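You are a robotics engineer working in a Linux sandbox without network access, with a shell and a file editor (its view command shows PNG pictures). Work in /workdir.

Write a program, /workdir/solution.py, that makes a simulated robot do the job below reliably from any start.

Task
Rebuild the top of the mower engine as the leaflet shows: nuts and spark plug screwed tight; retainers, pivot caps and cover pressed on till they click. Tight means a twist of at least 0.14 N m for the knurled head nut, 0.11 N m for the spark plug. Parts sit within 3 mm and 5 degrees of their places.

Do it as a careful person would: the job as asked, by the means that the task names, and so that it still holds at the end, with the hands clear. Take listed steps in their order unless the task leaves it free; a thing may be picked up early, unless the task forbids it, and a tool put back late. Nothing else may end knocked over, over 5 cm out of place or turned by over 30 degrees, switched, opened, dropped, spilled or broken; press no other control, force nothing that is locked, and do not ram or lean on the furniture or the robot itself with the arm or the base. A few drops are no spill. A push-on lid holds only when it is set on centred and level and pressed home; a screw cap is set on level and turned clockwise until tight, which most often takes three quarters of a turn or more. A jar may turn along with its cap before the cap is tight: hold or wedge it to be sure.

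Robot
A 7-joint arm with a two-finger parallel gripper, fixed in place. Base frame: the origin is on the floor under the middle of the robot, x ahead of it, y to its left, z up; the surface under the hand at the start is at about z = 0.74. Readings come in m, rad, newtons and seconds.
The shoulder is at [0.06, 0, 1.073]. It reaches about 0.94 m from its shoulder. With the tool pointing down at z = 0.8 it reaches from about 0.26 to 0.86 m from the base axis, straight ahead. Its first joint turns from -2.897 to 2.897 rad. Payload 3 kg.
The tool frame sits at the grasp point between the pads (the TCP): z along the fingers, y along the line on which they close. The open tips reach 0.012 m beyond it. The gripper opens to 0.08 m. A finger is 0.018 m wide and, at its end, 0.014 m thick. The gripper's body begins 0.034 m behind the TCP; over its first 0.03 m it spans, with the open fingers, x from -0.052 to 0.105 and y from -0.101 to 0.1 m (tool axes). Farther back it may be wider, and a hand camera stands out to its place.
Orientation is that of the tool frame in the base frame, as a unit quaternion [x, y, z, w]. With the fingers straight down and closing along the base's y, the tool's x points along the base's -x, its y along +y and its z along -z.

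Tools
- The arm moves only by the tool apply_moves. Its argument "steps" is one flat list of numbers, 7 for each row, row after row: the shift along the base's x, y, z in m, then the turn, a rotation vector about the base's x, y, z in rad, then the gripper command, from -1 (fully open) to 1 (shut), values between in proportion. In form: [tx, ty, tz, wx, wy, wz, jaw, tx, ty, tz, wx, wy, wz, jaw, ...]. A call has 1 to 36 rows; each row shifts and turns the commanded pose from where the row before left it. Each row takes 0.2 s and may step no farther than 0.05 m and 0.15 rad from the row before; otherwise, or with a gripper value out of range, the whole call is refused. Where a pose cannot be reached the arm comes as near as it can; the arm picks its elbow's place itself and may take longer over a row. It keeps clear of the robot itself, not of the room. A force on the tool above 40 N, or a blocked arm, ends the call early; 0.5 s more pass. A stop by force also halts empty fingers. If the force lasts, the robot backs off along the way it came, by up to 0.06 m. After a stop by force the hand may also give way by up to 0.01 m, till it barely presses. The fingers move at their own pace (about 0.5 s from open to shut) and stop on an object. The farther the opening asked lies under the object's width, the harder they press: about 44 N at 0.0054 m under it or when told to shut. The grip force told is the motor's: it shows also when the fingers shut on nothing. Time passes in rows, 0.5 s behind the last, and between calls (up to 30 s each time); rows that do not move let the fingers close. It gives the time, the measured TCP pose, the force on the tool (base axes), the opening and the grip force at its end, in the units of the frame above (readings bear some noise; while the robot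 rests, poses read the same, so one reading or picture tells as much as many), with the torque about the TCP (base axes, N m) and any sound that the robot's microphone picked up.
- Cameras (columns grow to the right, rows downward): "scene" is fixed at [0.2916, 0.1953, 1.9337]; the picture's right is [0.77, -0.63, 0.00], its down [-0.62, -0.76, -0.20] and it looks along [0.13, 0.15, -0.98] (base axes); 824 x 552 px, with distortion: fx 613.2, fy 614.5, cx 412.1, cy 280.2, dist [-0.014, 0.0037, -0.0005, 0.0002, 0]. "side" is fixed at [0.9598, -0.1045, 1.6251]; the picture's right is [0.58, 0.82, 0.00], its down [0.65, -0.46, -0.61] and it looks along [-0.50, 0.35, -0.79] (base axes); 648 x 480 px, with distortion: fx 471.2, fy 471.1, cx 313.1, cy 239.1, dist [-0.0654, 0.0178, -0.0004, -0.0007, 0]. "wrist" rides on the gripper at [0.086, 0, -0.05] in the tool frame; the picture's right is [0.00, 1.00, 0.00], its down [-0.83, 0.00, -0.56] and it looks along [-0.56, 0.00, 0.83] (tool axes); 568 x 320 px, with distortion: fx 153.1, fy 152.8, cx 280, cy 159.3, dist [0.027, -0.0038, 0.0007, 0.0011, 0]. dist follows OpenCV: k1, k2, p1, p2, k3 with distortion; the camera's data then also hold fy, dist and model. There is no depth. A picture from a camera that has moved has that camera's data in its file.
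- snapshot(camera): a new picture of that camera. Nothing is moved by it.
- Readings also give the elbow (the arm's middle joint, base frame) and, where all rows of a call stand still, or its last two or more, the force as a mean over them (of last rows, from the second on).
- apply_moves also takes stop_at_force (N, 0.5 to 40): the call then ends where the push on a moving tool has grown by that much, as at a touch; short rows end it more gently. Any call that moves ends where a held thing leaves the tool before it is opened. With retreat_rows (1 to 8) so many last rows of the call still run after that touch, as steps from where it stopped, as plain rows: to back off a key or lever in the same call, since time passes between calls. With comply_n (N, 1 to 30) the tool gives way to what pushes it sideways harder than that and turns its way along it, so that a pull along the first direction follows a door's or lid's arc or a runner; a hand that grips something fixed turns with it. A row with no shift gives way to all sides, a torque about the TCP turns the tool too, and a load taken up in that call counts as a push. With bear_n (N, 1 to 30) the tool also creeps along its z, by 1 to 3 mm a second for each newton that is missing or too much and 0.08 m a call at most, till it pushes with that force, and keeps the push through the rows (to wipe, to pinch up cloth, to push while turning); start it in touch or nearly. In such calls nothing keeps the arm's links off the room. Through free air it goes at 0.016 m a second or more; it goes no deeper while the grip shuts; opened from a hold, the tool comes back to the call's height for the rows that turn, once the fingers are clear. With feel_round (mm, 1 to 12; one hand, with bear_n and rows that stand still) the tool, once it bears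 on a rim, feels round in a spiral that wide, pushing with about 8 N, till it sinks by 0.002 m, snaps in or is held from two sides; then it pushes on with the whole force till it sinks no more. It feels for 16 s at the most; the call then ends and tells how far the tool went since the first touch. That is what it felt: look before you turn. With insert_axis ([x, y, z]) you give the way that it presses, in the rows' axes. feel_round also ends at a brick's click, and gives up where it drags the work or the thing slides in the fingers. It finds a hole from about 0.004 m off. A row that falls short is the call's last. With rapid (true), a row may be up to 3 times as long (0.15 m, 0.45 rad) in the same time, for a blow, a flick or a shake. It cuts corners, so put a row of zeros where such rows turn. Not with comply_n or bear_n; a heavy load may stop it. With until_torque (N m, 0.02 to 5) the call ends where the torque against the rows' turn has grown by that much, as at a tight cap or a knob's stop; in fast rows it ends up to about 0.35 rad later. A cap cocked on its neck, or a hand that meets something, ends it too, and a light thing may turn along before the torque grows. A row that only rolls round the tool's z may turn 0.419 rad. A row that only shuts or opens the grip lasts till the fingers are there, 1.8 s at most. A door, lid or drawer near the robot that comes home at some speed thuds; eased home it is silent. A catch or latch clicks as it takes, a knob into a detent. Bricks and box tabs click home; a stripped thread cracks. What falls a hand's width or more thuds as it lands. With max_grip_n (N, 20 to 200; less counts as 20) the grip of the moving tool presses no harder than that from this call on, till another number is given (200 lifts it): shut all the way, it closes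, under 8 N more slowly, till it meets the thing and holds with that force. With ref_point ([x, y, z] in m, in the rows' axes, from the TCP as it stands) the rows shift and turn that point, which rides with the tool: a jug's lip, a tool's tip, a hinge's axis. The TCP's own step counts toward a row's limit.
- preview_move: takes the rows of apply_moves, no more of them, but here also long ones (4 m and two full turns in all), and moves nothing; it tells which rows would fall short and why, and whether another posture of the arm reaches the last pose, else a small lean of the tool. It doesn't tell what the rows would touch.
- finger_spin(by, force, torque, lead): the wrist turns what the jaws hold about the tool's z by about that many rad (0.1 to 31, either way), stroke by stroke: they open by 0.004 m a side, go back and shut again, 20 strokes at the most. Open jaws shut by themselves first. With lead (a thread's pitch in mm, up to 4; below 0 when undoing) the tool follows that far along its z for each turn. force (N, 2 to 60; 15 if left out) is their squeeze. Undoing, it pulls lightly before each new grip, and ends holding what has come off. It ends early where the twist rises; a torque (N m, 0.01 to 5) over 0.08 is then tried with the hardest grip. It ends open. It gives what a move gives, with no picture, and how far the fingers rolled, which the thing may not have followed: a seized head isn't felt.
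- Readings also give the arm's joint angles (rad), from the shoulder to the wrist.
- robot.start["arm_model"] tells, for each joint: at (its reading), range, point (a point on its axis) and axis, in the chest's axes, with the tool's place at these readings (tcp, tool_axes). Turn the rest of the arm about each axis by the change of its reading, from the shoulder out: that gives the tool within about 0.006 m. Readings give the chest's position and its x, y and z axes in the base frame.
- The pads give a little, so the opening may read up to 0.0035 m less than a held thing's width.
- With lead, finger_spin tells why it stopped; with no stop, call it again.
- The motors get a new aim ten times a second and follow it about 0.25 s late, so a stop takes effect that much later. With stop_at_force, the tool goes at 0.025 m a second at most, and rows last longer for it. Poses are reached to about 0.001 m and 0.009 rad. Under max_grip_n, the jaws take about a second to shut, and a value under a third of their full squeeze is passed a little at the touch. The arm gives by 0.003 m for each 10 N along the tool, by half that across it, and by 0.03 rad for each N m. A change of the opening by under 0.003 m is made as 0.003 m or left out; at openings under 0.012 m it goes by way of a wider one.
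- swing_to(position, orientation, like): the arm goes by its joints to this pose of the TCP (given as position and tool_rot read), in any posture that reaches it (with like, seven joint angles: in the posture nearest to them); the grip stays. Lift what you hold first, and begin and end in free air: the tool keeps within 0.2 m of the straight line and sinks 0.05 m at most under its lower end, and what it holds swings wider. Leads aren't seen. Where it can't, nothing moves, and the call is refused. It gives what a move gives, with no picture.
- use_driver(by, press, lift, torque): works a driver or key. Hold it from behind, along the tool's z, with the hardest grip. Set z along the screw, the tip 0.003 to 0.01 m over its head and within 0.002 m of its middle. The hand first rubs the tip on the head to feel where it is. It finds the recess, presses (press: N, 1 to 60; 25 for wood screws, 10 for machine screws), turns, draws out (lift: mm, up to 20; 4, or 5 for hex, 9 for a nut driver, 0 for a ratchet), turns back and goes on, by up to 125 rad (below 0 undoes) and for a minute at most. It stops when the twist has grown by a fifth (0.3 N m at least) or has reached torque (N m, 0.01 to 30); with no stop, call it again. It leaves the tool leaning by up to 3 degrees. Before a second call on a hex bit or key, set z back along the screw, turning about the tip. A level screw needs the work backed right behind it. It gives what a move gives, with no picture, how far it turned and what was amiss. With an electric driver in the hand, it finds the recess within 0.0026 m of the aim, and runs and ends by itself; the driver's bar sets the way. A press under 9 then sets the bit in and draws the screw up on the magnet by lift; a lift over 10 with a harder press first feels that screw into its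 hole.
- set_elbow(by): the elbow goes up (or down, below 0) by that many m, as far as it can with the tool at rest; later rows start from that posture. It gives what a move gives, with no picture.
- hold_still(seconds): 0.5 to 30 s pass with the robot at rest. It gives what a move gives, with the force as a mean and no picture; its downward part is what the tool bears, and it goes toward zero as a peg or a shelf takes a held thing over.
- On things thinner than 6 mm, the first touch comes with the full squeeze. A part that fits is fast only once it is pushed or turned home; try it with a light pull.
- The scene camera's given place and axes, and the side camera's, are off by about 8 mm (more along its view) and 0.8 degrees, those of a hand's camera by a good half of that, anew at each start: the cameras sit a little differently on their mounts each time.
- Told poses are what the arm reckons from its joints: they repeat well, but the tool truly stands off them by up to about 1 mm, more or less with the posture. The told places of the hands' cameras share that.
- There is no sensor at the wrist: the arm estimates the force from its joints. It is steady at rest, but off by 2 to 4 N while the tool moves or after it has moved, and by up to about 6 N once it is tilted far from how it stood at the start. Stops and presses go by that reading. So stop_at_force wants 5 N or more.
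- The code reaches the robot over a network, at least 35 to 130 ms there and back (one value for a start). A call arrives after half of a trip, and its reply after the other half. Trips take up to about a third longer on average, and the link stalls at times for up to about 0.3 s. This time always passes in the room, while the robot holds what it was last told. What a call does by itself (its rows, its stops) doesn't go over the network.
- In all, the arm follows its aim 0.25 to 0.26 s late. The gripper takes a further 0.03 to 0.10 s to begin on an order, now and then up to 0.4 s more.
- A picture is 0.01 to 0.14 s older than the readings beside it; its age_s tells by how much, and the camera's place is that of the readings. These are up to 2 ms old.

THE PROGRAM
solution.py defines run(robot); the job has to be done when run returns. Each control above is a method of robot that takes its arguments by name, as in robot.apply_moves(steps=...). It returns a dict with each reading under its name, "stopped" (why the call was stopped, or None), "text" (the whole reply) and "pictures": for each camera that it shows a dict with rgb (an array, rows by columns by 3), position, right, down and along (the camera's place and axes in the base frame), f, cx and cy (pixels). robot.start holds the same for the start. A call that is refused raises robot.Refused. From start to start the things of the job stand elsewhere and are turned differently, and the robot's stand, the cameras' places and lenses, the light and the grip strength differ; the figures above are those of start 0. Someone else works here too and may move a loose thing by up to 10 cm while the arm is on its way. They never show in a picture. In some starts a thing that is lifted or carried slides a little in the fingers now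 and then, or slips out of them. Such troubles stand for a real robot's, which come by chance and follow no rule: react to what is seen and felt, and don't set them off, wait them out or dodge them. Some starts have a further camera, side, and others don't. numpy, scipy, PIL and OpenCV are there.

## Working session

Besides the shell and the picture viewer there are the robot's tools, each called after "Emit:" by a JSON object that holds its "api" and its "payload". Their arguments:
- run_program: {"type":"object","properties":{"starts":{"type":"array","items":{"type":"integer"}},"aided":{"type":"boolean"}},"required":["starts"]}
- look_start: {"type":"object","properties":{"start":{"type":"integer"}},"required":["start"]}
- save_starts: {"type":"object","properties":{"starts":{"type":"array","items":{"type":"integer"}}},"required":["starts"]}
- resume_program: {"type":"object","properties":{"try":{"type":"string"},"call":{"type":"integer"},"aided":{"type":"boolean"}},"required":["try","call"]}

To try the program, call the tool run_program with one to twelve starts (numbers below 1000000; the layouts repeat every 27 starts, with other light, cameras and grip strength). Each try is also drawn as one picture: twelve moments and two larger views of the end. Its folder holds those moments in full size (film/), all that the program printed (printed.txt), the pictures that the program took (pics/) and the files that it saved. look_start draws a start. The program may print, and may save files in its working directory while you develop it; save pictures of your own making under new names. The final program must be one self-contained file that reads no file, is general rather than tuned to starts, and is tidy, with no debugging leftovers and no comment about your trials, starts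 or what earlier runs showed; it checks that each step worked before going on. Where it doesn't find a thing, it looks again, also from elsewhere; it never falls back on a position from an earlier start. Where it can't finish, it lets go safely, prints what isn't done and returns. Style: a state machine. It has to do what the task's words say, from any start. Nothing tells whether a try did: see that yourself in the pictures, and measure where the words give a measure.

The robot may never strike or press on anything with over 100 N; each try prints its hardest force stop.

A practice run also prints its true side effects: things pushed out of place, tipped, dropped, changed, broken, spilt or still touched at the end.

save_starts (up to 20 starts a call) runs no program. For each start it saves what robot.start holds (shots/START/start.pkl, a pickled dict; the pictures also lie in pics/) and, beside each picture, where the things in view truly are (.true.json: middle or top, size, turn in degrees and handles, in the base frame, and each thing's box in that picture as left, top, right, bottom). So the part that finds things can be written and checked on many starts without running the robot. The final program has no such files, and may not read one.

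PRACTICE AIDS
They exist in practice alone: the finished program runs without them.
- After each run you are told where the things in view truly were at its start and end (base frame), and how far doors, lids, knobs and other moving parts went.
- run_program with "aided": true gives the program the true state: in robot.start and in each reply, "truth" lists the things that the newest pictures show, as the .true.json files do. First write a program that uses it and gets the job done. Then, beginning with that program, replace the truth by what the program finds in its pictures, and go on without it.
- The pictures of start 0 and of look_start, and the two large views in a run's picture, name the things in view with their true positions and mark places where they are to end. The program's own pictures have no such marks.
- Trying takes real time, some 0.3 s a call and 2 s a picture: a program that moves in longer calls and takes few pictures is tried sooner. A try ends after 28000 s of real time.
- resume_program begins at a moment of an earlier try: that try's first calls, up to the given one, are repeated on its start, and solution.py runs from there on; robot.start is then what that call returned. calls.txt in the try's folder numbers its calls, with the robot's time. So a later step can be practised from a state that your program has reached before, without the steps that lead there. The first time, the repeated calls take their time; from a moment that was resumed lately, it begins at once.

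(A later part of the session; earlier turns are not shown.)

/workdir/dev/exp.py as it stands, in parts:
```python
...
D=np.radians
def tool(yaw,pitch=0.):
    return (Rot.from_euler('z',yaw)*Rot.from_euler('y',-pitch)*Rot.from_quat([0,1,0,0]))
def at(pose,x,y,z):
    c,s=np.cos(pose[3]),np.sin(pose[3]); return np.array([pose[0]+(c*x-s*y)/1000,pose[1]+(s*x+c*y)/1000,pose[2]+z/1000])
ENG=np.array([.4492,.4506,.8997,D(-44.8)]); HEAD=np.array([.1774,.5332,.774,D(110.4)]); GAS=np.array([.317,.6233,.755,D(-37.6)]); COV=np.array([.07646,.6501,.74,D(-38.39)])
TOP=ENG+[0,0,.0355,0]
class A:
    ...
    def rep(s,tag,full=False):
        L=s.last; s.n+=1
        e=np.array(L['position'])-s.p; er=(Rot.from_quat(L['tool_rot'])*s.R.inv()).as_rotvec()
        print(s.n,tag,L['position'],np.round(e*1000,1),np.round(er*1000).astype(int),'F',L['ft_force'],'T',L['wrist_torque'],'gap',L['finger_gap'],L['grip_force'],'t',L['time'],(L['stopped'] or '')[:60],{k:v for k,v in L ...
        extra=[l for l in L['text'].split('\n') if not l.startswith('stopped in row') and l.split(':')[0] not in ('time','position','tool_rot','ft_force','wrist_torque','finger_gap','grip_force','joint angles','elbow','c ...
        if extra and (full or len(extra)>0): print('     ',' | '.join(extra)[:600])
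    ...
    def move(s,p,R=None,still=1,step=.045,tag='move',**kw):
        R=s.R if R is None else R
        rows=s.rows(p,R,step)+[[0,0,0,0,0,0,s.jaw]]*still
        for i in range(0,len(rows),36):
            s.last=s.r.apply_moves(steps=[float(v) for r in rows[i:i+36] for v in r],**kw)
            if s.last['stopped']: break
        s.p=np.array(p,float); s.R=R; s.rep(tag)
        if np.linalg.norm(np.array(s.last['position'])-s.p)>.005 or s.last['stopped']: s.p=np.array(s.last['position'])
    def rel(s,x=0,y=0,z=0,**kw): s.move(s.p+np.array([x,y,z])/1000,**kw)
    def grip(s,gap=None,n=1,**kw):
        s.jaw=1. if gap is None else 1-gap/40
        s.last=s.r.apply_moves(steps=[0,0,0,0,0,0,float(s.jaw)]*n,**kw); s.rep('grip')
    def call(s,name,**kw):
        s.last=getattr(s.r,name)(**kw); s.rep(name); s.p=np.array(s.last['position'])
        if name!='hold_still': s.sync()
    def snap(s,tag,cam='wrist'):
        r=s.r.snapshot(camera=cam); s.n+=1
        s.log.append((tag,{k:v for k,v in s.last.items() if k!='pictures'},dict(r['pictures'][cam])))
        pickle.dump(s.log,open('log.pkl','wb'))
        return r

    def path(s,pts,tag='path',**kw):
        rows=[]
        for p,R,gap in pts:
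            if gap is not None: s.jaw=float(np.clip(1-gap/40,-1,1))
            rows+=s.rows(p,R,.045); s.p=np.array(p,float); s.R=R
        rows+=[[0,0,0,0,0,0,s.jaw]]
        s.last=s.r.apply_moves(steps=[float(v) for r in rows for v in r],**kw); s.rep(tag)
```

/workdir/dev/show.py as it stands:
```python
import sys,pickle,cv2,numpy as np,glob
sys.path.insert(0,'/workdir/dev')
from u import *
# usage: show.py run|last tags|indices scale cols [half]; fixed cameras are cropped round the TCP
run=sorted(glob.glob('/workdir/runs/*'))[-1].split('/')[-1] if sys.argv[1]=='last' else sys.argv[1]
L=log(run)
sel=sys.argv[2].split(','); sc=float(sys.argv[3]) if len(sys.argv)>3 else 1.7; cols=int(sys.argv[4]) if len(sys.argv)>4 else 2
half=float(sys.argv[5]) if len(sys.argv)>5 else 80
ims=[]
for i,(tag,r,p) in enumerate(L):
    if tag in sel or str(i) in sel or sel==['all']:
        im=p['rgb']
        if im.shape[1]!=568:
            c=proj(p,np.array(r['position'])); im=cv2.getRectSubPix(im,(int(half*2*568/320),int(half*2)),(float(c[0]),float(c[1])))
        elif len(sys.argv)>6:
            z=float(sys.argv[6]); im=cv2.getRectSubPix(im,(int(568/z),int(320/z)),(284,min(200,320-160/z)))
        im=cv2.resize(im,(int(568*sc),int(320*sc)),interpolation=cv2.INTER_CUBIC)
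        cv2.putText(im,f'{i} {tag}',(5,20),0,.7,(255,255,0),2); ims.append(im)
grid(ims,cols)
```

Emit:
{"api": "resume_program", "payload": {"try": "016_start3", "call": 78, "aided": true}}

```text
start 3: the program ran to its end; ended at 162 s after 16 calls; force stops 0; side effects: none; picture: runs/017_start3/film.png
truly, at the start (base frame, m): copper head gasket middle [0.325, 0.631, 0.755], turned -38.0 degrees; cylinder head middle [0.169, 0.53, 0.78], turned 110.0 degrees; push rod middle [0.677, 0.316, 0.808], turned -46.0 degrees; valve spring middle [0.6, 0.103, 0.75], turned 57.0 degrees; rocker arm middle [0.244, 0.834, 0.745], turned 172.0 degrees; push rod middle [0.712, 0.277, 0.808], turned -46.0 degrees; valve spring middle [0.673, 0.481, 0.75], turned -108.0 degrees; rocker arm middle [0.407, 0.706, 0.745], turned 1.0 degrees; knurled head nut middle [0.539, 0.266, 0.749], turned -26.0 degrees; knurled head nut middle [0.514, 0.223, 0.749], turned 132.0 degrees; knurled head nut middle [0.703, -0.018, 0.749], turned 86.0 degrees; knurled head nut middle [0.553, 0.21, 0.749], turned 41.0 degrees; spark plug middle [0.45, 0.205, 0.75], turned -124.0 degrees; spring retainer middle [0.557, 0.576, 0.744], turned 118.0 degrees; spring retainer middle [0.755, 0.442, 0.744], turned 97.0 degrees; red pivot cap middle [0.589, 0.148, 0.748], turned 51.0 degrees
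truly, at the end (base frame, m): copper head gasket middle [0.457, 0.458, 0.901], turned -45.0 degrees; cylinder head middle [0.457, 0.457, 0.942], turned -45.0 degrees; push rod middle [0.677, 0.316, 0.808], turned -46.0 degrees; valve spring middle [0.6, 0.103, 0.75], turned 57.0 degrees; rocker arm middle [0.244, 0.834, 0.745], turned 172.0 degrees; push rod middle [0.712, 0.277, 0.808], turned -46.0 degrees; valve spring middle [0.673, 0.481, 0.75], turned -108.0 degrees; rocker arm middle [0.407, 0.706, 0.745], turned 1.0 degrees; knurled head nut middle [0.393, 0.461, 0.949], turned -72.0 degrees; knurled head nut middle [0.514, 0.223, 0.749], turned 132.0 degrees; knurled head nut middle [0.703, -0.018, 0.749], turned 86.0 degrees; knurled head nut middle [0.553, 0.21, 0.749], turned 41.0 degrees; spark plug middle [0.45, 0.205, 0.75], turned -124.0 degrees; spring retainer middle [0.557, 0.576, 0.744], turned 118.0 degrees; spring retainer middle [0.755, 0.442, 0.744], turned 97.0 degrees; red pivot cap middle [0.589, 0.148, 0.748], turned 51.0 degrees
1 move [0.3932, 0.4603, 1.0161] [ 1.3 -0.7  0.9] [-1  4 -5] F [1.3, 1.1, -0.3] T [-0.04, 0.25, 0.04] gap 0.016 42.5 t 98.6  
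2 move [0.3936, 0.4604, 0.9675] [ 1.7 -0.6  0.8] [-1  2 -5] F [0.5, 2.1, 0.5] T [-0.17, 0.24, 0.03] gap 0.016 43.3 t 100.3  
4 move [0.3932, 0.4603, 0.9614] [ 1.3 -0.7  8.7] [-1  2 -5] F [0.7, 2.0, 0.7] T [-0.15, 0.27, 0.04] gap 0.016 43.2 t 102.1 stopped in row 6: the force on the tool changed by as much a 
nut bottom above head 8.700000000000003
6 turn 1 [0.3924, 0.4614, 0.961] [-0.8  1.1 -0.4] [1 2 6] F [-0.4, 1.5, 5.7] T [0.0, 0.17, 0.01] gap 0.016 42.8 t 103.7  
7 turn 2 [0.3925, 0.4614, 0.9609] [-0.7  1.1 -0.5] [1 4 4] F [0.5, 0.8, 3.9] T [-0.05, 0.23, 0.06] gap 0.016 43.1 t 105.3  
8 turn 3 [0.3926, 0.4614, 0.9608] [-0.6  1.1 -0.6] [ 3  2 -2] F [0.9, 2.3, 4.5] T [-0.03, 0.29, 0.05] gap 0.016 42.9 t 106.9  
9 turn 4 [0.3927, 0.4613, 0.9607] [-0.5  1.  -0.7] [4 0 1] F [-0.1, 2.9, 4.7] T [-0.14, 0.23, 0.02] gap 0.016 43.1 t 108.4  
10 turn 5 [0.3927, 0.4613, 0.9606] [-0.5  1.  -0.8] [ 4 -1  3] F [0.8, 3.0, 5.0] T [-0.2, 0.3, 0.04] gap 0.016 43.0 t 110.4  
11 turn 6 [0.3927, 0.4612, 0.9606] [-0.5  0.9 -0.8] [ 4 -4  0] F [0.5, 4.1, 5.6] T [-0.23, 0.48, -0.02] gap 0.016 43.0 t 112.0  
12 turn 7 [0.3927, 0.4611, 0.9605] [-0.5  0.8 -0.9] [ 3 -3  1] F [-0.8, 4.0, 4.9] T [-0.1, 0.14, -0.19] gap 0.016 42.8 t 113.5  
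13 turn 8 [0.3927, 0.461, 0.9601] [-0.5  0.7 -1.3] [  2  -5 225] F [0.6, 2.0, 0.2] T [0.09, 0.22, 0.07] gap 0.016 43.4 t 114.7 stopped in row 4: the torque grew by the amount asked; the c 
15 finger_spin [0.3926, 0.461, 0.958] [-0.1  0.  -2.1] [ -5  -7 781] F [1.2, 2.6, 0.3] T [-0.2, 0.2, -0.05] gap 0.0264 0.1 t 161.6  {'fingers rolled': 12.008, 'strokes': 5}
      fingers rolled: 12.008 | strokes: 5
```

```bash
cd /workdir; tail -1 $(ls -d runs/* | tail -1)/calls.txt; cat > solution.py <<'E'
import sys; sys.path.insert(0,'/workdir/dev')
from exp import *
def run(robot):
    a=A(robot); t=time.time()
    print(a.last['joint angles'],a.R.as_euler('zyx',degrees=True))
    a.call('finger_spin',by=31,lead=1.5,torque=.2); a.snap('spun'); print(a.last['text'])
    print(a.last['joint angles'],a.R.as_euler('zyx',degrees=True))
    a.grip(max_grip_n=200); a.call('hold_still',seconds=.5)
    for k in range(12):
        a.move(a.p,Rot.from_euler('z',-.02)*a.R,still=2,tag='turn')
    a.snap('end')
E
```

```text
94 161.6 s snapshot
```

Emit:
{"api": "resume_program", "payload": {"try": "017_start3", "call": 94, "aided": true}}

```text
start 3: the program ran to its end; ended at 247 s after 17 calls; force stops 0; side effects: eng nut0 is still touched; picture: runs/018_start3/film.png
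truly, at the start (base frame, m): copper head gasket middle [0.325, 0.631, 0.755], turned -38.0 degrees; cylinder head middle [0.169, 0.53, 0.78], turned 110.0 degrees; push rod middle [0.677, 0.316, 0.808], turned -46.0 degrees; valve spring middle [0.6, 0.103, 0.75], turned 57.0 degrees; rocker arm middle [0.244, 0.834, 0.745], turned 172.0 degrees; push rod middle [0.712, 0.277, 0.808], turned -46.0 degrees; valve spring middle [0.673, 0.481, 0.75], turned -108.0 degrees; rocker arm middle [0.407, 0.706, 0.745], turned 1.0 degrees; knurled head nut middle [0.539, 0.266, 0.749], turned -26.0 degrees; knurled head nut middle [0.514, 0.223, 0.749], turned 132.0 degrees; knurled head nut middle [0.703, -0.018, 0.749], turned 86.0 degrees; knurled head nut middle [0.553, 0.21, 0.749], turned 41.0 degrees; spark plug middle [0.45, 0.205, 0.75], turned -124.0 degrees; spring retainer middle [0.557, 0.576, 0.744], turned 118.0 degrees; spring retainer middle [0.755, 0.442, 0.744], turned 97.0 degrees; red pivot cap middle [0.589, 0.148, 0.748], turned 51.0 degrees
truly, at the end (base frame, m): copper head gasket middle [0.457, 0.458, 0.901], turned -45.0 degrees; cylinder head middle [0.458, 0.459, 0.942], turned -45.0 degrees; push rod middle [0.677, 0.316, 0.808], turned -46.0 degrees; valve spring middle [0.6, 0.103, 0.75], turned 57.0 degrees; rocker arm middle [0.244, 0.834, 0.745], turned 172.0 degrees; push rod middle [0.712, 0.277, 0.808], turned -46.0 degrees; valve spring middle [0.673, 0.481, 0.75], turned -108.0 degrees; rocker arm middle [0.407, 0.706, 0.745], turned 1.0 degrees; knurled head nut middle [0.393, 0.461, 0.946], turned 53.0 degrees; knurled head nut middle [0.514, 0.223, 0.749], turned 132.0 degrees; knurled head nut middle [0.703, -0.018, 0.749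], turned 86.0 degrees; knurled head nut middle [0.553, 0.21, 0.749], turned 41.0 degrees; spark plug middle [0.45, 0.205, 0.75], turned -124.0 degrees; spring retainer middle [0.557, 0.576, 0.744], turned 118.0 degrees; spring retainer middle [0.755, 0.442, 0.744], turned 97.0 degrees; red pivot cap middle [0.589, 0.148, 0.748], turned 51.0 degrees
 -0.038, 0.817, 1.066] [-174.72670085    0.45258072  179.86445199]
1 finger_spin [0.3926, 0.461, 0.9574] [-0.2  0.  -0.5] [  -2   -3 -714] F [-0.7, 0.7, -0.7] T [-0.1, 0.21, 0.01] gap 0.0462 0.1 t 230.6  {'fingers rolled': 16.406, 'strokes': 6}
      fingers rolled: 16.406 | strokes: 6
time: 230.6
position: [0.3926, 0.461, 0.9574]
tool_rot: [0.392, 0.92, -0.003, 0.005]
ft_force: [-0.7, 0.7, -0.7]
mean force: [-0.72, 0.71, -0.62]
wrist_torque: [-0.1, 0.21, 0.01]
finger_gap: 0.0462
grip_force: 0.1
joint angles: [0.744, 0.206, 0.211, 2.119, -0.072, 0.826, 1.803]
elbow: [0.1539, 0.11, 1.366]
chest position: [-0.0002, 0.0001, 1.073]
chest axes: [[1.0, 0.0, 0.0], [0.0, 1.0, 0.0], [0.0, 0.0, 1.0]]
fingers rolled: 16.406
strokes: 6
[0.744, 0.206, 0.211, 2.119, -0.072, 0.826, 1.803] [-133.8417055     0.39232612  179.45916013]
3 grip [0.3926, 0.461, 0.9574] [0. 0. 0.] [0 0 0] F [-0.7, 0.8, -0.5] T [-0.1, 0.21, 0.01] gap 0.016 43.2 t 231.6  
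4 hold_still [0.3926, 0.461, 0.9574] [0. 0. 0.] [0 0 0] F [-0.5, 1.0, -0.5] T [-0.13, 0.22, 0.01] gap 0.016 43.0 t 232.7  
5 turn [0.3926, 0.461, 0.9574] [0. 0. 0.] [1 2 2] F [-0.3, 1.7, 0.3] T [-0.24, 0.26, -0.01] gap 0.016 42.9 t 233.8  
6 turn [0.3926, 0.461, 0.9574] [0. 0. 0.] [1 2 5] F [-0.1, 1.7, 0.1] T [-0.17, 0.22, -0.01] gap 0.016 43.0 t 235.0  
7 turn [0.3926, 0.461, 0.9574] [0. 0. 0.] [0 0 1] F [0.2, 1.8, 0.6] T [-0.12, 0.23, -0.03] gap 0.016 43.3 t 236.1  
8 turn [0.3926, 0.461, 0.9574] [0. 0. 0.] [1 1 3] F [0.1, 1.9, -0.6] T [-0.09, 0.21, -0.05] gap 0.016 43.1 t 237.3  
9 turn [0.3926, 0.4611, 0.9574] [0.  0.1 0. ] [1 1 1] F [0.2, 1.2, -0.2] T [-0.1, 0.22, -0.08] gap 0.016 42.8 t 238.5  
10 turn [0.3926, 0.4611, 0.9574] [0.  0.1 0. ] [1 1 3] F [0.7, 1.2, 0.0] T [-0.11, 0.25, -0.08] gap 0.016 42.7 t 239.6  
11 turn [0.3926, 0.4611, 0.9574] [0.  0.1 0. ] [1 1 5] F [1.0, 1.1, 0.4] T [-0.04, 0.29, -0.06] gap 0.016 42.4 t 240.8  
12 turn [0.3926, 0.4611, 0.9574] [0.  0.1 0. ] [1 1 2] F [0.4, 1.2, 0.4] T [-0.06, 0.21, -0.05] gap 0.016 43.0 t 241.9  
13 turn [0.3926, 0.4611, 0.9574] [0.  0.1 0. ] [1 1 5] F [0.7, 1.2, 0.9] T [-0.06, 0.22, -0.04] gap 0.016 43.4 t 243.1  
14 turn [0.3926, 0.4611, 0.9574] [0.  0.1 0. ] [1 1 0] F [0.7, 1.2, 1.2] T [-0.08, 0.24, 0.04] gap 0.016 42.9 t 244.3  
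15 turn [0.3926, 0.4611, 0.9574] [0.  0.1 0. ] [2 1 3] F [1.1, 1.6, 1.4] T [-0.11, 0.29, -0.01] gap 0.016 42.7 t 245.4  
16 turn [0.3926, 0.4611, 0.9574] [0.  0.1 0. ] [2 1 6] F [0.3, 0.5, 0.9] T [0.08, 0.15, -0.03] gap 0.016 42.7 t 246.6
```

```bash
cd /workdir; tail -1 $(ls -d runs/* | tail -1)/calls.txt; cat > solution.py <<'E'
import sys; sys.path.insert(0,'/workdir/dev')
from exp import *
def run(robot):
    a=A(robot); t=time.time()
    a.call('finger_spin',by=31,lead=1.5,torque=.2); a.snap('spun'); print(a.last['text'][-300:])
    print(a.last['joint angles'],a.R.as_euler('zyx',degrees=True))
    a.move(a.p,tool(D(100)))
    a.grip(max_grip_n=200); a.call('hold_still',seconds=.5)
    for k in range(14):
        a.move(a.p,Rot.from_euler('z',-.015)*a.R,still=2,tag='turn')
    a.snap('end')
E
```

```text
111 246.7 s snapshot
```

Emit:
{"api": "resume_program", "payload": {"try": "018_start3", "call": 111, "aided": true}}

```text
start 3: the program ran to its end; ended at 303 s after 20 calls; force stops 1, the hardest at 40 N; side effects: eng nut0 is still touched; picture: runs/019_start3/film.png
truly, at the start (base frame, m): copper head gasket middle [0.325, 0.631, 0.755], turned -38.0 degrees; cylinder head middle [0.169, 0.53, 0.78], turned 110.0 degrees; push rod middle [0.677, 0.316, 0.808], turned -46.0 degrees; valve spring middle [0.6, 0.103, 0.75], turned 57.0 degrees; rocker arm middle [0.244, 0.834, 0.745], turned 172.0 degrees; push rod middle [0.712, 0.277, 0.808], turned -46.0 degrees; valve spring middle [0.673, 0.481, 0.75], turned -108.0 degrees; rocker arm middle [0.407, 0.706, 0.745], turned 1.0 degrees; knurled head nut middle [0.539, 0.266, 0.749], turned -26.0 degrees; knurled head nut middle [0.514, 0.223, 0.749], turned 132.0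 degrees; knurled head nut middle [0.703, -0.018, 0.749], turned 86.0 degrees; knurled head nut middle [0.553, 0.21, 0.749], turned 41.0 degrees; spark plug middle [0.45, 0.205, 0.75], turned -124.0 degrees; spring retainer middle [0.557, 0.576, 0.744], turned 118.0 degrees; spring retainer middle [0.755, 0.442, 0.744], turned 97.0 degrees; red pivot cap middle [0.589, 0.148, 0.748], turned 51.0 degrees
truly, at the end (base frame, m): copper head gasket middle [0.457, 0.458, 0.901], turned -45.0 degrees; cylinder head middle [0.458, 0.458, 0.942], turned -45.0 degrees; push rod middle [0.677, 0.316, 0.808], turned -46.0 degrees; valve spring middle [0.6, 0.103, 0.75], turned 57.0 degrees; rocker arm middle [0.244, 0.834, 0.745], turned 172.0 degrees; push rod middle [0.712, 0.277, 0.808], turned -46.0 degrees; valve spring middle [0.673, 0.481, 0.75], turned -108.0 degrees; rocker arm middle [0.407, 0.706, 0.745], turned 1.0 degrees; knurled head nut middle [0.393, 0.461, 0.944], turned 84.0 degrees; knurled head nut middle [0.514, 0.223, 0.749], turned 132.0 degrees; knurled head nut middle [0.703, -0.018, 0.749], turned 86.0 degrees; knurled head nut middle [0.553, 0.21, 0.749], turned 41.0 degrees; spark plug middle [0.45, 0.205, 0.75], turned -124.0 degrees; spring retainer middle [0.557, 0.576, 0.744], turned 118.0 degrees; spring retainer middle [0.755, 0.442, 0.744], turned 97.0 degrees; red pivot cap middle [0.589, 0.148, 0.748], turned 51.0 degrees
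0.1  0.   0. ] [ 1  2 -2] F [-0.2, 0.9, 0.3] T [0.15, 0.18, -0.07] gap 0.0168 43.4 t 289.9  {'stops so far': '1, the hardest at 40 N'}
      stops so far: 1, the hardest at 40 N
9 turn [0.3925, 0.4602, 0.9584] [-0.1  0.   0. ] [ 1  1 -1] F [0.1, 1.0, 0.2] T [0.14, 0.18, -0.04] gap 0.0168 43.1 t 291.1  {'stops so far': '1, the hardest at 40 N'}
      stops so far: 1, the hardest at 40 N
10 turn [0.3925, 0.4602, 0.9584] [-0.1  0.   0. ] [ 1  1 -3] F [0.2, 0.5, 0.7] T [0.18, 0.14, -0.05] gap 0.0168 43.3 t 292.2  {'stops so far': '1, the hardest at 40 N'}
      stops so far: 1, the hardest at 40 N
11 turn [0.3924, 0.4602, 0.9583] [-0.2  0.  -0.1] [ 1  1 -3] F [-0.3, 0.5, 0.7] T [0.14, 0.11, 0.0] gap 0.0168 43.0 t 293.4  {'stops so far': '1, the hardest at 40 N'}
      stops so far: 1, the hardest at 40 N
12 turn [0.3924, 0.4602, 0.9583] [-0.2  0.  -0.1] [ 1  1 -2] F [-0.3, 0.6, 0.4] T [0.12, 0.1, 0.01] gap 0.0168 42.8 t 294.6  {'stops so far': '1, the hardest at 40 N'}
      stops so far: 1, the hardest at 40 N
13 turn [0.3924, 0.4602, 0.9583] [-0.2  0.  -0.1] [ 1  1 -2] F [-0.6, 0.4, 0.8] T [0.07, 0.05, 0.05] gap 0.0168 43.2 t 295.7  {'stops so far': '1, the hardest at 40 N'}
      stops so far: 1, the hardest at 40 N
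14 turn [0.3924, 0.4602, 0.9583] [-0.2  0.  -0.1] [ 3  0 -6] F [-0.7, 1.3, 0.8] T [0.0, 0.04, 0.01] gap 0.0168 43.0 t 296.9  {'stops so far': '1, the hardest at 40 N'}
      stops so far: 1, the hardest at 40 N
15 turn [0.3924, 0.4602, 0.9583] [-0.2  0.  -0.1] [3 0 4] F [-0.6, 1.2, 0.7] T [0.02, 0.06, 0.01] gap 0.0168 42.7 t 298.1  {'stops so far': '1, the hardest at 40 N'}
      stops so far: 1, the hardest at 40 N
16 turn [0.3924, 0.4602, 0.9583] [-0.2  0.  -0.1] [3 0 2] F [-0.5, 1.5, 0.8] T [0.03, 0.06, 0.04] gap 0.0168 42.7 t 299.2  {'stops so far': '1, the hardest at 40 N'}
      stops so far: 1, the hardest at 40 N
17 turn [0.3924, 0.4602, 0.9583] [-0.2  0.  -0.1] [ 1 -1 -2] F [-0.4, 0.9, 0.3] T [0.02, 0.11, 0.02] gap 0.0168 43.2 t 300.4  {'stops so far': '1, the hardest at 40 N'}
      stops so far: 1, the hardest at 40 N
18 turn [0.3924, 0.4602, 0.9583] [-0.2  0.  -0.1] [ 3  0 -2] F [-0.7, 0.9, 0.7] T [0.0, 0.08, 0.07] gap 0.0168 42.7 t 301.5  {'stops so far': '1, the hardest at 40 N'}
      stops so far: 1, the hardest at 40 N
19 turn [0.3923, 0.4602, 0.9583] [-0.3  0.  -0.1] [ 3  0 -4] F [-0.9, 1.4, 0.8] T [-0.08, 0.02, 0.04] gap 0.0168 43.2 t 302.7  {'stops so far': '1, the hardest at 40 N'}
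      stops so far: 1, the hardest at 40 N
```

```bash
cd /workdir; grep -v 'stops so far: 1' $(ls -d runs/* | tail -1)/printed.txt | cut -c1-330 | head -24; sed -i "s/,'mean force',/,'mean force','stops so far',/g" dev/exp.py; python dev/show.py last all 1 2 50 1.5
```

```text
1 finger_spin [0.3922, 0.4605, 0.9581] [-0.4 -0.5  0.8] [ -22   25 2340] F [-0.2, 2.0, 0.8] T [-0.22, 0.29, -0.06] gap 0.0462 0.1 t 282.9 the force on the tool passed its limit at 40 N (the readings {'stops so far': '1, the hardest at 40 N', 'fingers rolled': 5.934, 'strokes': 3}
n: [-0.0002, 0.0001, 1.073]
chest axes: [[1.0, 0.0, 0.0], [0.0, 1.0, 0.0], [0.0, 0.0, 1.0]]
stopped: the force on the tool passed its limit at 40 N (the readings are from after the stop); the commanded pose is now the measured one
fingers rolled: 5.934
strokes: 3
[0.515, 0.22, 0.447, 2.119, -0.154, 0.836, -0.243] [105.53220436   0.69347547 179.08750948]
3 move [0.3926, 0.4602, 0.9583] [ 0.4 -0.3  0.2] [ 3  0 -3] F [0.1, 0.9, 0.6] T [0.1, 0.09, -0.08] gap 0.0168 43.0 t 284.5  {'stops so far': '1, the hardest at 40 N'}
4 grip [0.3926, 0.4602, 0.9584] [ 0.4 -0.3  0.3] [ 4 -1 -3] F [0.1, 1.2, 0.4] T [0.11, 0.05, -0.1] gap 0.0168 43.3 t 285.3  {'stops so far': '1, the hardest at 40 N'}
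5 hold_still [0.3926, 0.4602, 0.9584] [ 0.4 -0.3  0.3] [ 4 -1 -3] F [-0.6, 0.7, 0.9] T [0.1, 0.07, -0.09] gap 0.0168 43.2 t 286.4  {'stops so far': '1, the hardest at 40 N'}
6 turn [0.3925, 0.4602, 0.9584] [-0.1  0.   0. ] [1 2 3] F [-1.2, 0.2, 0.2] T [0.15, -0.05, -0.11] gap 0.0168 42.3 t 287.5  {'stops so far': '1, the hardest at 40 N'}
7 turn [0.3925, 0.4602, 0.9584] [-0.1  0.   0. ] [1 2 0] F [-0.5, 0.5, 0.2] T [0.15, 0.17, -0.06] gap 0.0168 43.3 t 288.7  {'stops so far': '1, the hardest at 40 N'}
8 turn [0.3925, 0.4602, 0.9584] [-0.1  0.   0. ] [ 1  2 -2] F [-0.2, 0.9, 0.3] T [0.15, 0.18, -0.07] gap 0.0168 43.4 t 289.9  {'stops so far': '1, the hardest at 40 N'}
9 turn [0.3925, 0.4602, 0.9584] [-0.1  0.   0. ] [ 1  1 -1] F [0.1, 1.0, 0.2] T [0.14, 0.18, -0.04] gap 0.0168 43.1 t 291.1  {'stops so far': '1, the hardest at 40 N'}
10 turn [0.3925, 0.4602, 0.9584] [-0.1  0.   0. ] [ 1  1 -3] F [0.2, 0.5, 0.7] T [0.18, 0.14, -0.05] gap 0.0168 43.3 t 292.2  {'stops so far': '1, the hardest at 40 N'}
11 turn [0.3924, 0.4602, 0.9583] [-0.2  0.  -0.1] [ 1  1 -3] F [-0.3, 0.5, 0.7] T [0.14, 0.11, 0.0] gap 0.0168 43.0 t 293.4  {'stops so far': '1, the hardest at 40 N'}
12 turn [0.3924, 0.4602, 0.9583] [-0.2  0.  -0.1] [ 1  1 -2] F [-0.3, 0.6, 0.4] T [0.12, 0.1, 0.01] gap 0.0168 42.8 t 294.6  {'stops so far': '1, the hardest at 40 N'}
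13 turn [0.3924, 0.4602, 0.9583] [-0.2  0.  -0.1] [ 1  1 -2] F [-0.6, 0.4, 0.8] T [0.07, 0.05, 0.05] gap 0.0168 43.2 t 295.7  {'stops so far': '1, the hardest at 40 N'}
14 turn [0.3924, 0.4602, 0.9583] [-0.2  0.  -0.1] [ 3  0 -6] F [-0.7, 1.3, 0.8] T [0.0, 0.04, 0.01] gap 0.0168 43.0 t 296.9  {'stops so far': '1, the hardest at 40 N'}
15 turn [0.3924, 0.4602, 0.9583] [-0.2  0.  -0.1] [3 0 4] F [-0.6, 1.2, 0.7] T [0.02, 0.06, 0.01] gap 0.0168 42.7 t 298.1  {'stops so far': '1, the hardest at 40 N'}
16 turn [0.3924, 0.4602, 0.9583] [-0.2  0.  -0.1] [3 0 2] F [-0.5, 1.5, 0.8] T [0.03, 0.06, 0.04] gap 0.0168 42.7 t 299.2  {'stops so far': '1, the hardest at 40 N'}
17 turn [0.3924, 0.4602, 0.9583] [-0.2  0.  -0.1] [ 1 -1 -2] F [-0.4, 0.9, 0.3] T [0.02, 0.11, 0.02] gap 0.0168 43.2 t 300.4  {'stops so far': '1, the hardest at 40 N'}
18 turn [0.3924, 0.4602, 0.9583] [-0.2  0.  -0.1] [ 3  0 -2] F [-0.7, 0.9, 0.7] T [0.0, 0.08, 0.07] gap 0.0168 42.7 t 301.5  {'stops so far': '1, the hardest at 40 N'}
19 turn [0.3923, 0.4602, 0.9583] [-0.3  0.  -0.1] [ 3  0 -4] F [-0.9, 1.4, 0.8] T [-0.08, 0.02, 0.04] gap 0.0168 43.2 t 302.7  {'stops so far': '1, the hardest at 40 N'}
```

View /workdir/tmp/a.png

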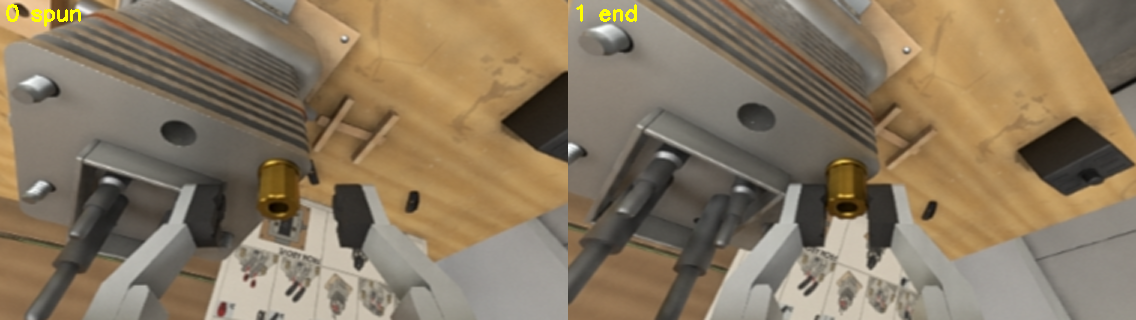

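```bash
cd /workdir; tail -1 $(ls -d runs/* | tail -1)/calls.txt; cat > solution.py <<'E'
import sys; sys.path.insert(0,'/workdir/dev')
from exp import *
def run(robot):
    a=A(robot,1); a.rep=lambda tag: None
    R0=a.R
    for k in range(30):
        a.move(a.p,Rot.from_euler('z',-.04)*a.R,still=2,tag='turn')
        L=a.last; print(k,round((Rot.from_quat(L['tool_rot'])*a.R.inv()).as_rotvec()[2]*1000),L['wrist_torque'][2],L['finger_gap'],L['text'].split('\n')[-1][:60] if 'sound' in L['text'] else '',end=' | ')
    a.snap('end')
E
```

```text
131 302.8 s snapshot
```

Emit:
{"api": "resume_program", "payload": {"try": "019_start3", "call": 131, "aided": true}}

```text
start 3: the program ran to its end; ended at 338 s after 31 calls; force stops 1, the hardest at 40 N; side effects: eng nut0 is still touched; picture: runs/020_start3/film.png
truly, at the start (base frame, m): copper head gasket middle [0.325, 0.631, 0.755], turned -38.0 degrees; cylinder head middle [0.169, 0.53, 0.78], turned 110.0 degrees; push rod middle [0.677, 0.316, 0.808], turned -46.0 degrees; valve spring middle [0.6, 0.103, 0.75], turned 57.0 degrees; rocker arm middle [0.244, 0.834, 0.745], turned 172.0 degrees; push rod middle [0.712, 0.277, 0.808], turned -46.0 degrees; valve spring middle [0.673, 0.481, 0.75], turned -108.0 degrees; rocker arm middle [0.407, 0.706, 0.745], turned 1.0 degrees; knurled head nut middle [0.539, 0.266, 0.749], turned -26.0 degrees; knurled head nut middle [0.514, 0.223, 0.749], turned 132.0 degrees; knurled head nut middle [0.703, -0.018, 0.749], turned 86.0 degrees; knurled head nut middle [0.553, 0.21, 0.749], turned 41.0 degrees; spark plug middle [0.45, 0.205, 0.75], turned -124.0 degrees; spring retainer middle [0.557, 0.576, 0.744], turned 118.0 degrees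; spring retainer middle [0.755, 0.442, 0.744], turned 97.0 degrees; red pivot cap middle [0.589, 0.148, 0.748], turned 51.0 degrees
truly, at the end (base frame, m): copper head gasket middle [0.457, 0.458, 0.901], turned -45.0 degrees; cylinder head middle [0.458, 0.458, 0.942], turned -45.0 degrees; push rod middle [0.677, 0.316, 0.808], turned -46.0 degrees; valve spring middle [0.6, 0.103, 0.75], turned 57.0 degrees; rocker arm middle [0.244, 0.834, 0.745], turned 172.0 degrees; push rod middle [0.712, 0.277, 0.808], turned -46.0 degrees; valve spring middle [0.673, 0.481, 0.75], turned -108.0 degrees; rocker arm middle [0.407, 0.706, 0.745], turned 1.0 degrees; knurled head nut middle [0.393, 0.461, 0.944], turned 55.0 degrees; knurled head nut middle [0.514, 0.223, 0.749], turned 132.0 degrees; knurled head nut middle [0.703, -0.018, 0.749], turned 86.0 degrees; knurled head nut middle [0.553, 0.21, 0.749], turned 41.0 degrees; spark plug middle [0.45, 0.205, 0.75], turned -124.0 degrees; spring retainer middle [0.557, 0.576, 0.744], turned 118.0 degrees; spring retainer middle [0.755, 0.442, 0.744], turned 97.0 degrees; red pivot cap middle [0.589, 0.148, 0.748], turned 51.0 degrees
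0 6 0.08 0.0168  | 1 1 0.04 0.0168  | 2 7 0.01 0.0168  | 3 3 0.02 0.0168  | 4 4 0.02 0.0168  | 5 6 -0.02 0.0168  | 6 6 -0.01 0.0168  | 7 4 -0.17 0.0168  | 8 8 0.04 0.0168  | 9 10 -0.05 0.0168  | 10 7 0.01 0.017  | 11 5 0.01 0.0168  | 12 6 0.03 0.0168  | 13 1 0.08 0.0168  | 14 1 0.03 0.0166  | 15 5 0.13 0.0166  | 16 3 0.01 0.0164  | 17 -3 -0.02 0.016  | 18 -1 -0.13 0.016  | 19 10 0.2 0.016  | 20 11 0.21 0.016  | 21 11 0.27 0.016  | 22 6 0.26 0.016  | 23 7 0.27 0.016  | 24 9 0.37 0.016  | 25 14 0.34 0.016  | 26 15 0.26 0.0162  | 27 8 0.23 0.0164  | 28 7 0.11 0.0164  | 29 8 0.26 0.0166  |
```

```bash
cd /workdir; tail -1 $(ls -d runs/* | tail -1)/calls.txt; cat >> dev/exp.py <<'E'
    def fix(s):
        s.p=np.array(s.last['position']); s.R=Rot.from_quat(s.last['tool_rot'])
    def raw(s,rows,tag='raw',**kw):
        s.last=s.r.apply_moves(steps=[float(v) for r in rows for v in r],**kw)
        for r in rows: s.p=s.p+r[:3]; s.R=Rot.from_rotvec(r[3:6])*s.R; s.jaw=r[6]
        if tag: s.rep(tag)
    def stroke(s,ang,open_gap,dz=0):
        n=int(np.ceil(ang/.41)); j=1-open_gap/40
        t0=s.last['wrist_torque'][2]
        s.raw([[0,0,0,0,0,0,j]],None); t1=s.last['wrist_torque'][2]
        s.raw([[0,0,0,0,0,ang/n,j]]*n+[[0,0,dz,0,0,0,j],[0,0,0,0,0,0,1]]+[[0,0,0,0,0,-ang/n,1]]*n,None)
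        print('[%.2f %.2f z%.1f F%.1f g%.1f]'%(t0,t0-t1,(s.last['position'][2]-TOP[2])*1000,s.last['ft_force'][2],s.last['finger_gap']*1000),s.last['stopped'] or '',end=' ')
E
cat > solution.py <<'E'
import sys; sys.path.insert(0,'/workdir/dev')
from exp import *
def run(robot):
    a=A(robot,1); a.grip(28); a.rel(z=70); a.fix()
    N=np.array([.514,.223,.74,0]); a.jaw=1-30/40
    a.move(at(N,0,0,280),tool(D(45))); a.move(at(N,0,0,50)); a.fix()
    a.move(at(N,0,0,18),step=.01); a.grip(max_grip_n=200); a.snap('held')
    a.move(at(N,0,0,280))
    y0=ENG[3]+D(10.6+55)+np.pi/2-np.pi/2
    for off in (3,2,1):
        a.move(at(TOP,48+off,33,60),tool(y0)); a.move(at(TOP,48+off,33,18+13),step=.01); a.fix(); a.move(at(TOP,48+off,33,18+11),step=.01)
        a.move(at(TOP,48+off,33,18),step=.002,stop_at_force=5); z=a.p[2]
        a.raw([[0,0,0,0,0,-.16,1]]*12,bear_n=5); a.snap('on')
        a.raw([[0,0,.001,0,0,0,1]]*5+[[0,0,0,0,0,0,1]]*2)
        if a.last['ft_force'][2]<-4: break
    a.raw([[0,0,-.001,0,0,0,1]]*3+[[0,0,0,0,0,0,1]]*2)
    for k in range(23):
        a.stroke(1.92,24,-.0005 if k<10 else 0)
    a.snap('end')
E
```

```text
162 337.7 s snapshot
```

Emit:
{"api": "resume_program", "payload": {"try": "020_start3", "call": 162, "aided": true}}

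```text
start 3: the program ran to its end; ended at 476 s after 63 calls; force stops 1, the hardest at 40 N; side effects: eng nut1 is still touched; picture: runs/021_start3/film.png
truly, at the start (base frame, m): copper head gasket middle [0.325, 0.631, 0.755], turned -38.0 degrees; cylinder head middle [0.169, 0.53, 0.78], turned 110.0 degrees; push rod middle [0.677, 0.316, 0.808], turned -46.0 degrees; valve spring middle [0.6, 0.103, 0.75], turned 57.0 degrees; rocker arm middle [0.244, 0.834, 0.745], turned 172.0 degrees; push rod middle [0.712, 0.277, 0.808], turned -46.0 degrees; valve spring middle [0.673, 0.481, 0.75], turned -108.0 degrees; rocker arm middle [0.407, 0.706, 0.745], turned 1.0 degrees; knurled head nut middle [0.539, 0.266, 0.749], turned -26.0 degrees; knurled head nut middle [0.514, 0.223, 0.749], turned 132.0 degrees; knurled head nut middle [0.703, -0.018, 0.749], turned 86.0 degrees; knurled head nut middle [0.553, 0.21, 0.749], turned 41.0 degrees; spark plug middle [0.45, 0.205, 0.75], turned -124.0 degrees; spring retainer middle [0.557, 0.576, 0.744], turned 118.0 degrees; spring retainer middle [0.755, 0.442, 0.744], turned 97.0 degrees; red pivot cap middle [0.589, 0.148, 0.748], turned 51.0 degrees
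truly, at the end (base frame, m): copper head gasket middle [0.457, 0.458, 0.901], turned -45.0 degrees; cylinder head middle [0.458, 0.457, 0.942], turned -46.0 degrees; push rod middle [0.677, 0.316, 0.808], turned -46.0 degrees; valve spring middle [0.6, 0.103, 0.75], turned 57.0 degrees; rocker arm middle [0.244, 0.834, 0.745], turned 172.0 degrees; push rod middle [0.712, 0.277, 0.808], turned -46.0 degrees; valve spring middle [0.673, 0.481, 0.75], turned -108.0 degrees; rocker arm middle [0.407, 0.706, 0.745], turned 1.0 degrees; knurled head nut middle [0.393, 0.461, 0.944], turned 59.0 degrees; knurled head nut middle [0.508, 0.44, 0.944], turned 80.0 degrees; knurled head nut middle [0.703, -0.018, 0.749], turned 86.0 degrees; knurled head nut middle [0.553, 0.21, 0.749], turned 41.0 degrees; spark plug middle [0.45, 0.205, 0.75], turned -124.0 degrees; spring retainer middle [0.557, 0.576, 0.744], turned 118.0 degrees; spring retainer middle [0.755, 0.442, 0.744], turned 97.0 degrees; red pivot cap middle [0.589, 0.148, 0.748], turned 51.0 degrees
7, 0.06] gap 0.0276 0.1 t 338.7  
2 move [0.3915, 0.4609, 1.0286] [-0.2  0.2  0.5] [ 0  0 -8] F [-0.2, 0.6, 0.3] T [0.04, 0.03, 0.05] gap 0.0276 0.1 t 339.8  
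3 move [0.5144, 0.2225, 1.0195] [ 0.4 -0.5 -0.5] [5 4 3] F [-0.5, 2.1, 1.2] T [-0.22, 0.11, -0.06] gap 0.0308 0.0 t 341.8  
4 move [0.5143, 0.2231, 0.79] [0.3 0.1 0. ] [5 4 2] F [-0.8, 0.8, 0.1] T [0.0, -0.1, -0.08] gap 0.0308 0.0 t 343.8  
5 move [0.5143, 0.2227, 0.7586] [ 0.3 -0.3  0.6] [0 0 0] F [-0.3, 2.3, 1.5] T [-0.25, 0.04, -0.06] gap 0.0308 0.0 t 345.3  
6 grip [0.5143, 0.2228, 0.7582] [ 0.3 -0.2  0.2] [0 0 0] F [-0.4, 1.9, 1.2] T [-0.22, 0.03, -0.06] gap 0.017 43.3 t 346.3  
8 move [0.5136, 0.2229, 1.0201] [-0.4 -0.1  0.1] [0 0 0] F [0.4, 1.6, -0.1] T [-0.1, -0.03, -0.09] gap 0.017 43.1 t 348.3  
9 move [0.5084, 0.4384, 0.9956] [-0.2  0.3  0.4] [-2  0  1] F [0.2, 1.3, -0.4] T [0.05, 0.07, -0.08] gap 0.017 43.2 t 350.2  
10 move [0.5087, 0.4378, 0.9662] [ 0.1 -0.3 -0. ] [-2  0  1] F [0.3, 1.6, 0.3] T [-0.17, 0.04, -0.04] gap 0.017 42.8 t 351.6  
11 move [0.5081, 0.4389, 0.9642] [-0.5  0.8 -0. ] [0 0 0] F [-0.1, 1.2, 1.0] T [-0.16, 0.02, -0.07] gap 0.017 42.9 t 352.6  
12 move [0.5078, 0.4402, 0.9615] [-0.8  2.1  8.3] [ 2 -2  0] F [-1.4, 3.6, -1.4] T [-0.05, -0.07, -0.01] gap 0.0168 42.9 t 353.7 stopped in row 3: the force on the tool changed by as much a 
13 raw [0.5069, 0.4417, 0.9609] [-0.9  1.5 -0.6] [ 11  15 117] F [1.8, -1.2, 1.6] T [-0.16, 0.13, -0.02] gap 0.016 43.2 t 356.8 stopped in row 12: the force on the tool passed its limit at 
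15 raw [0.507, 0.4417, 0.9609] [-0.8  1.5 -5.6] [ 11  15 117] F [3.4, 0.7, -8.8] T [-0.09, 0.04, -0.01] gap 0.016 43.0 t 358.9  
16 raw [0.507, 0.4417, 0.9609] [-0.8  1.5 -2.6] [ 11  15 117] F [1.9, -0.7, -3.0] T [-0.15, 0.06, -0.02] gap 0.016 42.4 t 360.4  
[-0.02 0.06 z26.8 F1.2 g17.0]  [-0.10 0.00 z25.9 F0.9 g16.0]  [0.08 0.01 z26.3 F2.2 g16.8]  [-0.06 -0.01 z25.8 F0.8 g16.0]  [-0.05 -0.07 z25.0 F0.2 g16.8]  [-0.14 -0.02 z24.6 F1.9 g16.0]  [0.02 0.01 z24.0 F0.9 g16.8]  [0.08 0.00 z23.7 F1.0 g16.0]  [-0.06 -0.03 z23.1 F1.9 g16.8]  [-0.15 0.01 z23.4 F4.6 g16.0]  [0.07 0.03 z23.3 F3.4 g16.8]  [-0.03 -0.04 z23.2 F4.7 g16.0]  [0.10 -0.01 z23.3 F4.2 g16.8]  [0.07 0.02 z23.0 F4.3 g16.0]  [0.11 -0.02 z23.3 F5.1 g16.8]  [-0.02 -0.01 z23.4 F4.1 g16.0]  [-0.03 0.00 z23.3 F4.5 g16.0]  [0.12 -0.02 z23.3 F4.0 g16.8]  [0.15 -0.02 z24.3 F3.6 g16.0]  [0.17 0.28 z24.3 F2.5 g16.0]  [0.38 0.32 z24.3 F3.6 g16.0]  [0.50 0.37 z24.3 F3.4 g16.0]  [0.42 0.33 z24.3 F4.1 g16.0]
```

```bash
cd /workdir; tail -1 $(ls -d runs/* | tail -1)/calls.txt; head -22 $(ls -d runs/* | tail -1)/printed.txt | cut -c1-140 | tail -15
```

```text
225 476.4 s snapshot
1 grip [0.3917, 0.4607, 0.9581] [0. 0. 0.] [-2  0 -8] F [0.4, 1.0, 0.9] T [0.01, 0.07, 0.06] gap 0.0276 0.1 t 338.7  
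2 move [0.3915, 0.4609, 1.0286] [-0.2  0.2  0.5] [ 0  0 -8] F [-0.2, 0.6, 0.3] T [0.04, 0.03, 0.05] gap 0.0276 0.1 t 339.8  
3 move [0.5144, 0.2225, 1.0195] [ 0.4 -0.5 -0.5] [5 4 3] F [-0.5, 2.1, 1.2] T [-0.22, 0.11, -0.06] gap 0.0308 0.0 t 341.8  
4 move [0.5143, 0.2231, 0.79] [0.3 0.1 0. ] [5 4 2] F [-0.8, 0.8, 0.1] T [0.0, -0.1, -0.08] gap 0.0308 0.0 t 343.8  
5 move [0.5143, 0.2227, 0.7586] [ 0.3 -0.3  0.6] [0 0 0] F [-0.3, 2.3, 1.5] T [-0.25, 0.04, -0.06] gap 0.0308 0.0 t 345.3  
6 grip [0.5143, 0.2228, 0.7582] [ 0.3 -0.2  0.2] [0 0 0] F [-0.4, 1.9, 1.2] T [-0.22, 0.03, -0.06] gap 0.017 43.3 t 346.3  
8 move [0.5136, 0.2229, 1.0201] [-0.4 -0.1  0.1] [0 0 0] F [0.4, 1.6, -0.1] T [-0.1, -0.03, -0.09] gap 0.017 43.1 t 348.3  
9 move [0.5084, 0.4384, 0.9956] [-0.2  0.3  0.4] [-2  0  1] F [0.2, 1.3, -0.4] T [0.05, 0.07, -0.08] gap 0.017 43.2 t 350.2  
10 move [0.5087, 0.4378, 0.9662] [ 0.1 -0.3 -0. ] [-2  0  1] F [0.3, 1.6, 0.3] T [-0.17, 0.04, -0.04] gap 0.017 42.8 t 351.6  
11 move [0.5081, 0.4389, 0.9642] [-0.5  0.8 -0. ] [0 0 0] F [-0.1, 1.2, 1.0] T [-0.16, 0.02, -0.07] gap 0.017 42.9 t 352.6  
12 move [0.5078, 0.4402, 0.9615] [-0.8  2.1  8.3] [ 2 -2  0] F [-1.4, 3.6, -1.4] T [-0.05, -0.07, -0.01] gap 0.0168 42.9 t 353.7 stopped in 
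13 raw [0.5069, 0.4417, 0.9609] [-0.9  1.5 -0.6] [ 11  15 117] F [1.8, -1.2, 1.6] T [-0.16, 0.13, -0.02] gap 0.016 43.2 t 356.8 stopped in r
15 raw [0.507, 0.4417, 0.9609] [-0.8  1.5 -5.6] [ 11  15 117] F [3.4, 0.7, -8.8] T [-0.09, 0.04, -0.01] gap 0.016 43.0 t 358.9  
16 raw [0.507, 0.4417, 0.9609] [-0.8  1.5 -2.6] [ 11  15 117] F [1.9, -0.7, -3.0] T [-0.15, 0.06, -0.02] gap 0.016 42.4 t 360.4  
[-0.02 0.06 z26.8 F1.2 g17.0]  [-0.10 0.00 z25.9 F0.9 g16.0]  [0.08 0.01 z26.3 F2.2 g16.8]  [-0.06 -0.01 z25.8 F0.8 g16.0]  [-0.05 -0.07 z25
```

```bash
cd /workdir; sed -i "s/(L\['stopped'\] or '')\[:60\]/(L['stopped'] or '').replace('the force on the tool','F').replace('the commanded pose','aim')[:110]/" dev/exp.py; sed -n 172,182p runs/021_start3/calls.txt | cut -c1-250; ls runs/021_start3
```

```text
172 351.6 s apply_moves
173 352.6 s apply_moves
174 353.7 s apply_moves
175 356.8 s apply_moves
176 356.9 s snapshot
177 358.9 s apply_moves
178 360.4 s apply_moves
179 362.1 s apply_moves
180 365.5 s apply_moves
181 366.8 s apply_moves
182 370.6 s apply_moves
calls.txt
film
film.png
log.pkl
pics
printed.txt
solution.py
```

```bash
cd /workdir; cat > solution.py <<'E'
import sys; sys.path.insert(0,'/workdir/dev')
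from exp import *
def nut(a,N,x,y,y0,ang):
    a.jaw=1-30/40
    a.move(at(N,0,0,280),tool(D(45))); a.move(at(N,0,0,50)); a.fix()
    a.move(at(N,0,0,18),step=.01); a.grip(max_grip_n=200)
    a.move(at(N,0,0,280))
    a.move(at(TOP,x,y,60),tool(y0)); a.move(at(TOP,x,y,18+13),step=.01); a.fix(); a.move(at(TOP,x,y,18+11),step=.01)
    a.move(at(TOP,x,y,18),step=.002,stop_at_force=5)
    a.raw([[0,0,.001,0,0,0,1]]*3+[[0,0,0,0,0,0,1]]*2)
    a.raw([[0,0,-.001,0,0,0,1]]*3+[[0,0,0,0,0,0,1]]*2)
    a.raw([[0,0,-.0001,0,0,-ang/12,1]]*12)
    a.raw([[0,0,.001,0,0,0,1]]*3+[[0,0,0,0,0,0,1]]*2)
    a.raw([[0,0,-.001,0,0,0,1]]*3+[[0,0,0,0,0,0,1]]*2)
    for k in range(int(42/ang)):
        a.stroke(ang,24,-ang*.00024 if k*ang<14 else 0)
    print(); a.grip(26); a.rel(z=70); a.fix()
def run(robot):
    a=A(robot,1); a.grip(26); a.rel(z=70); a.fix()
    nut(a,np.array([.553,.21,.74,0]),48,-33,D(170),3.6)
    nut(a,np.array([.703,-.018,.74,0]),-48,33,ENG[3]+D(-10.6+55+180),1.92)
    a.move(at(TOP,0,0,130),tool(D(45))); a.snap('top')
    a.call('swing_to',position=[.45,.205,.95],orientation=[float(v) for v in tool(D(-34+180)).as_quat()]); print(a.last['joint angles'])
E
```

```text
(no output)
```

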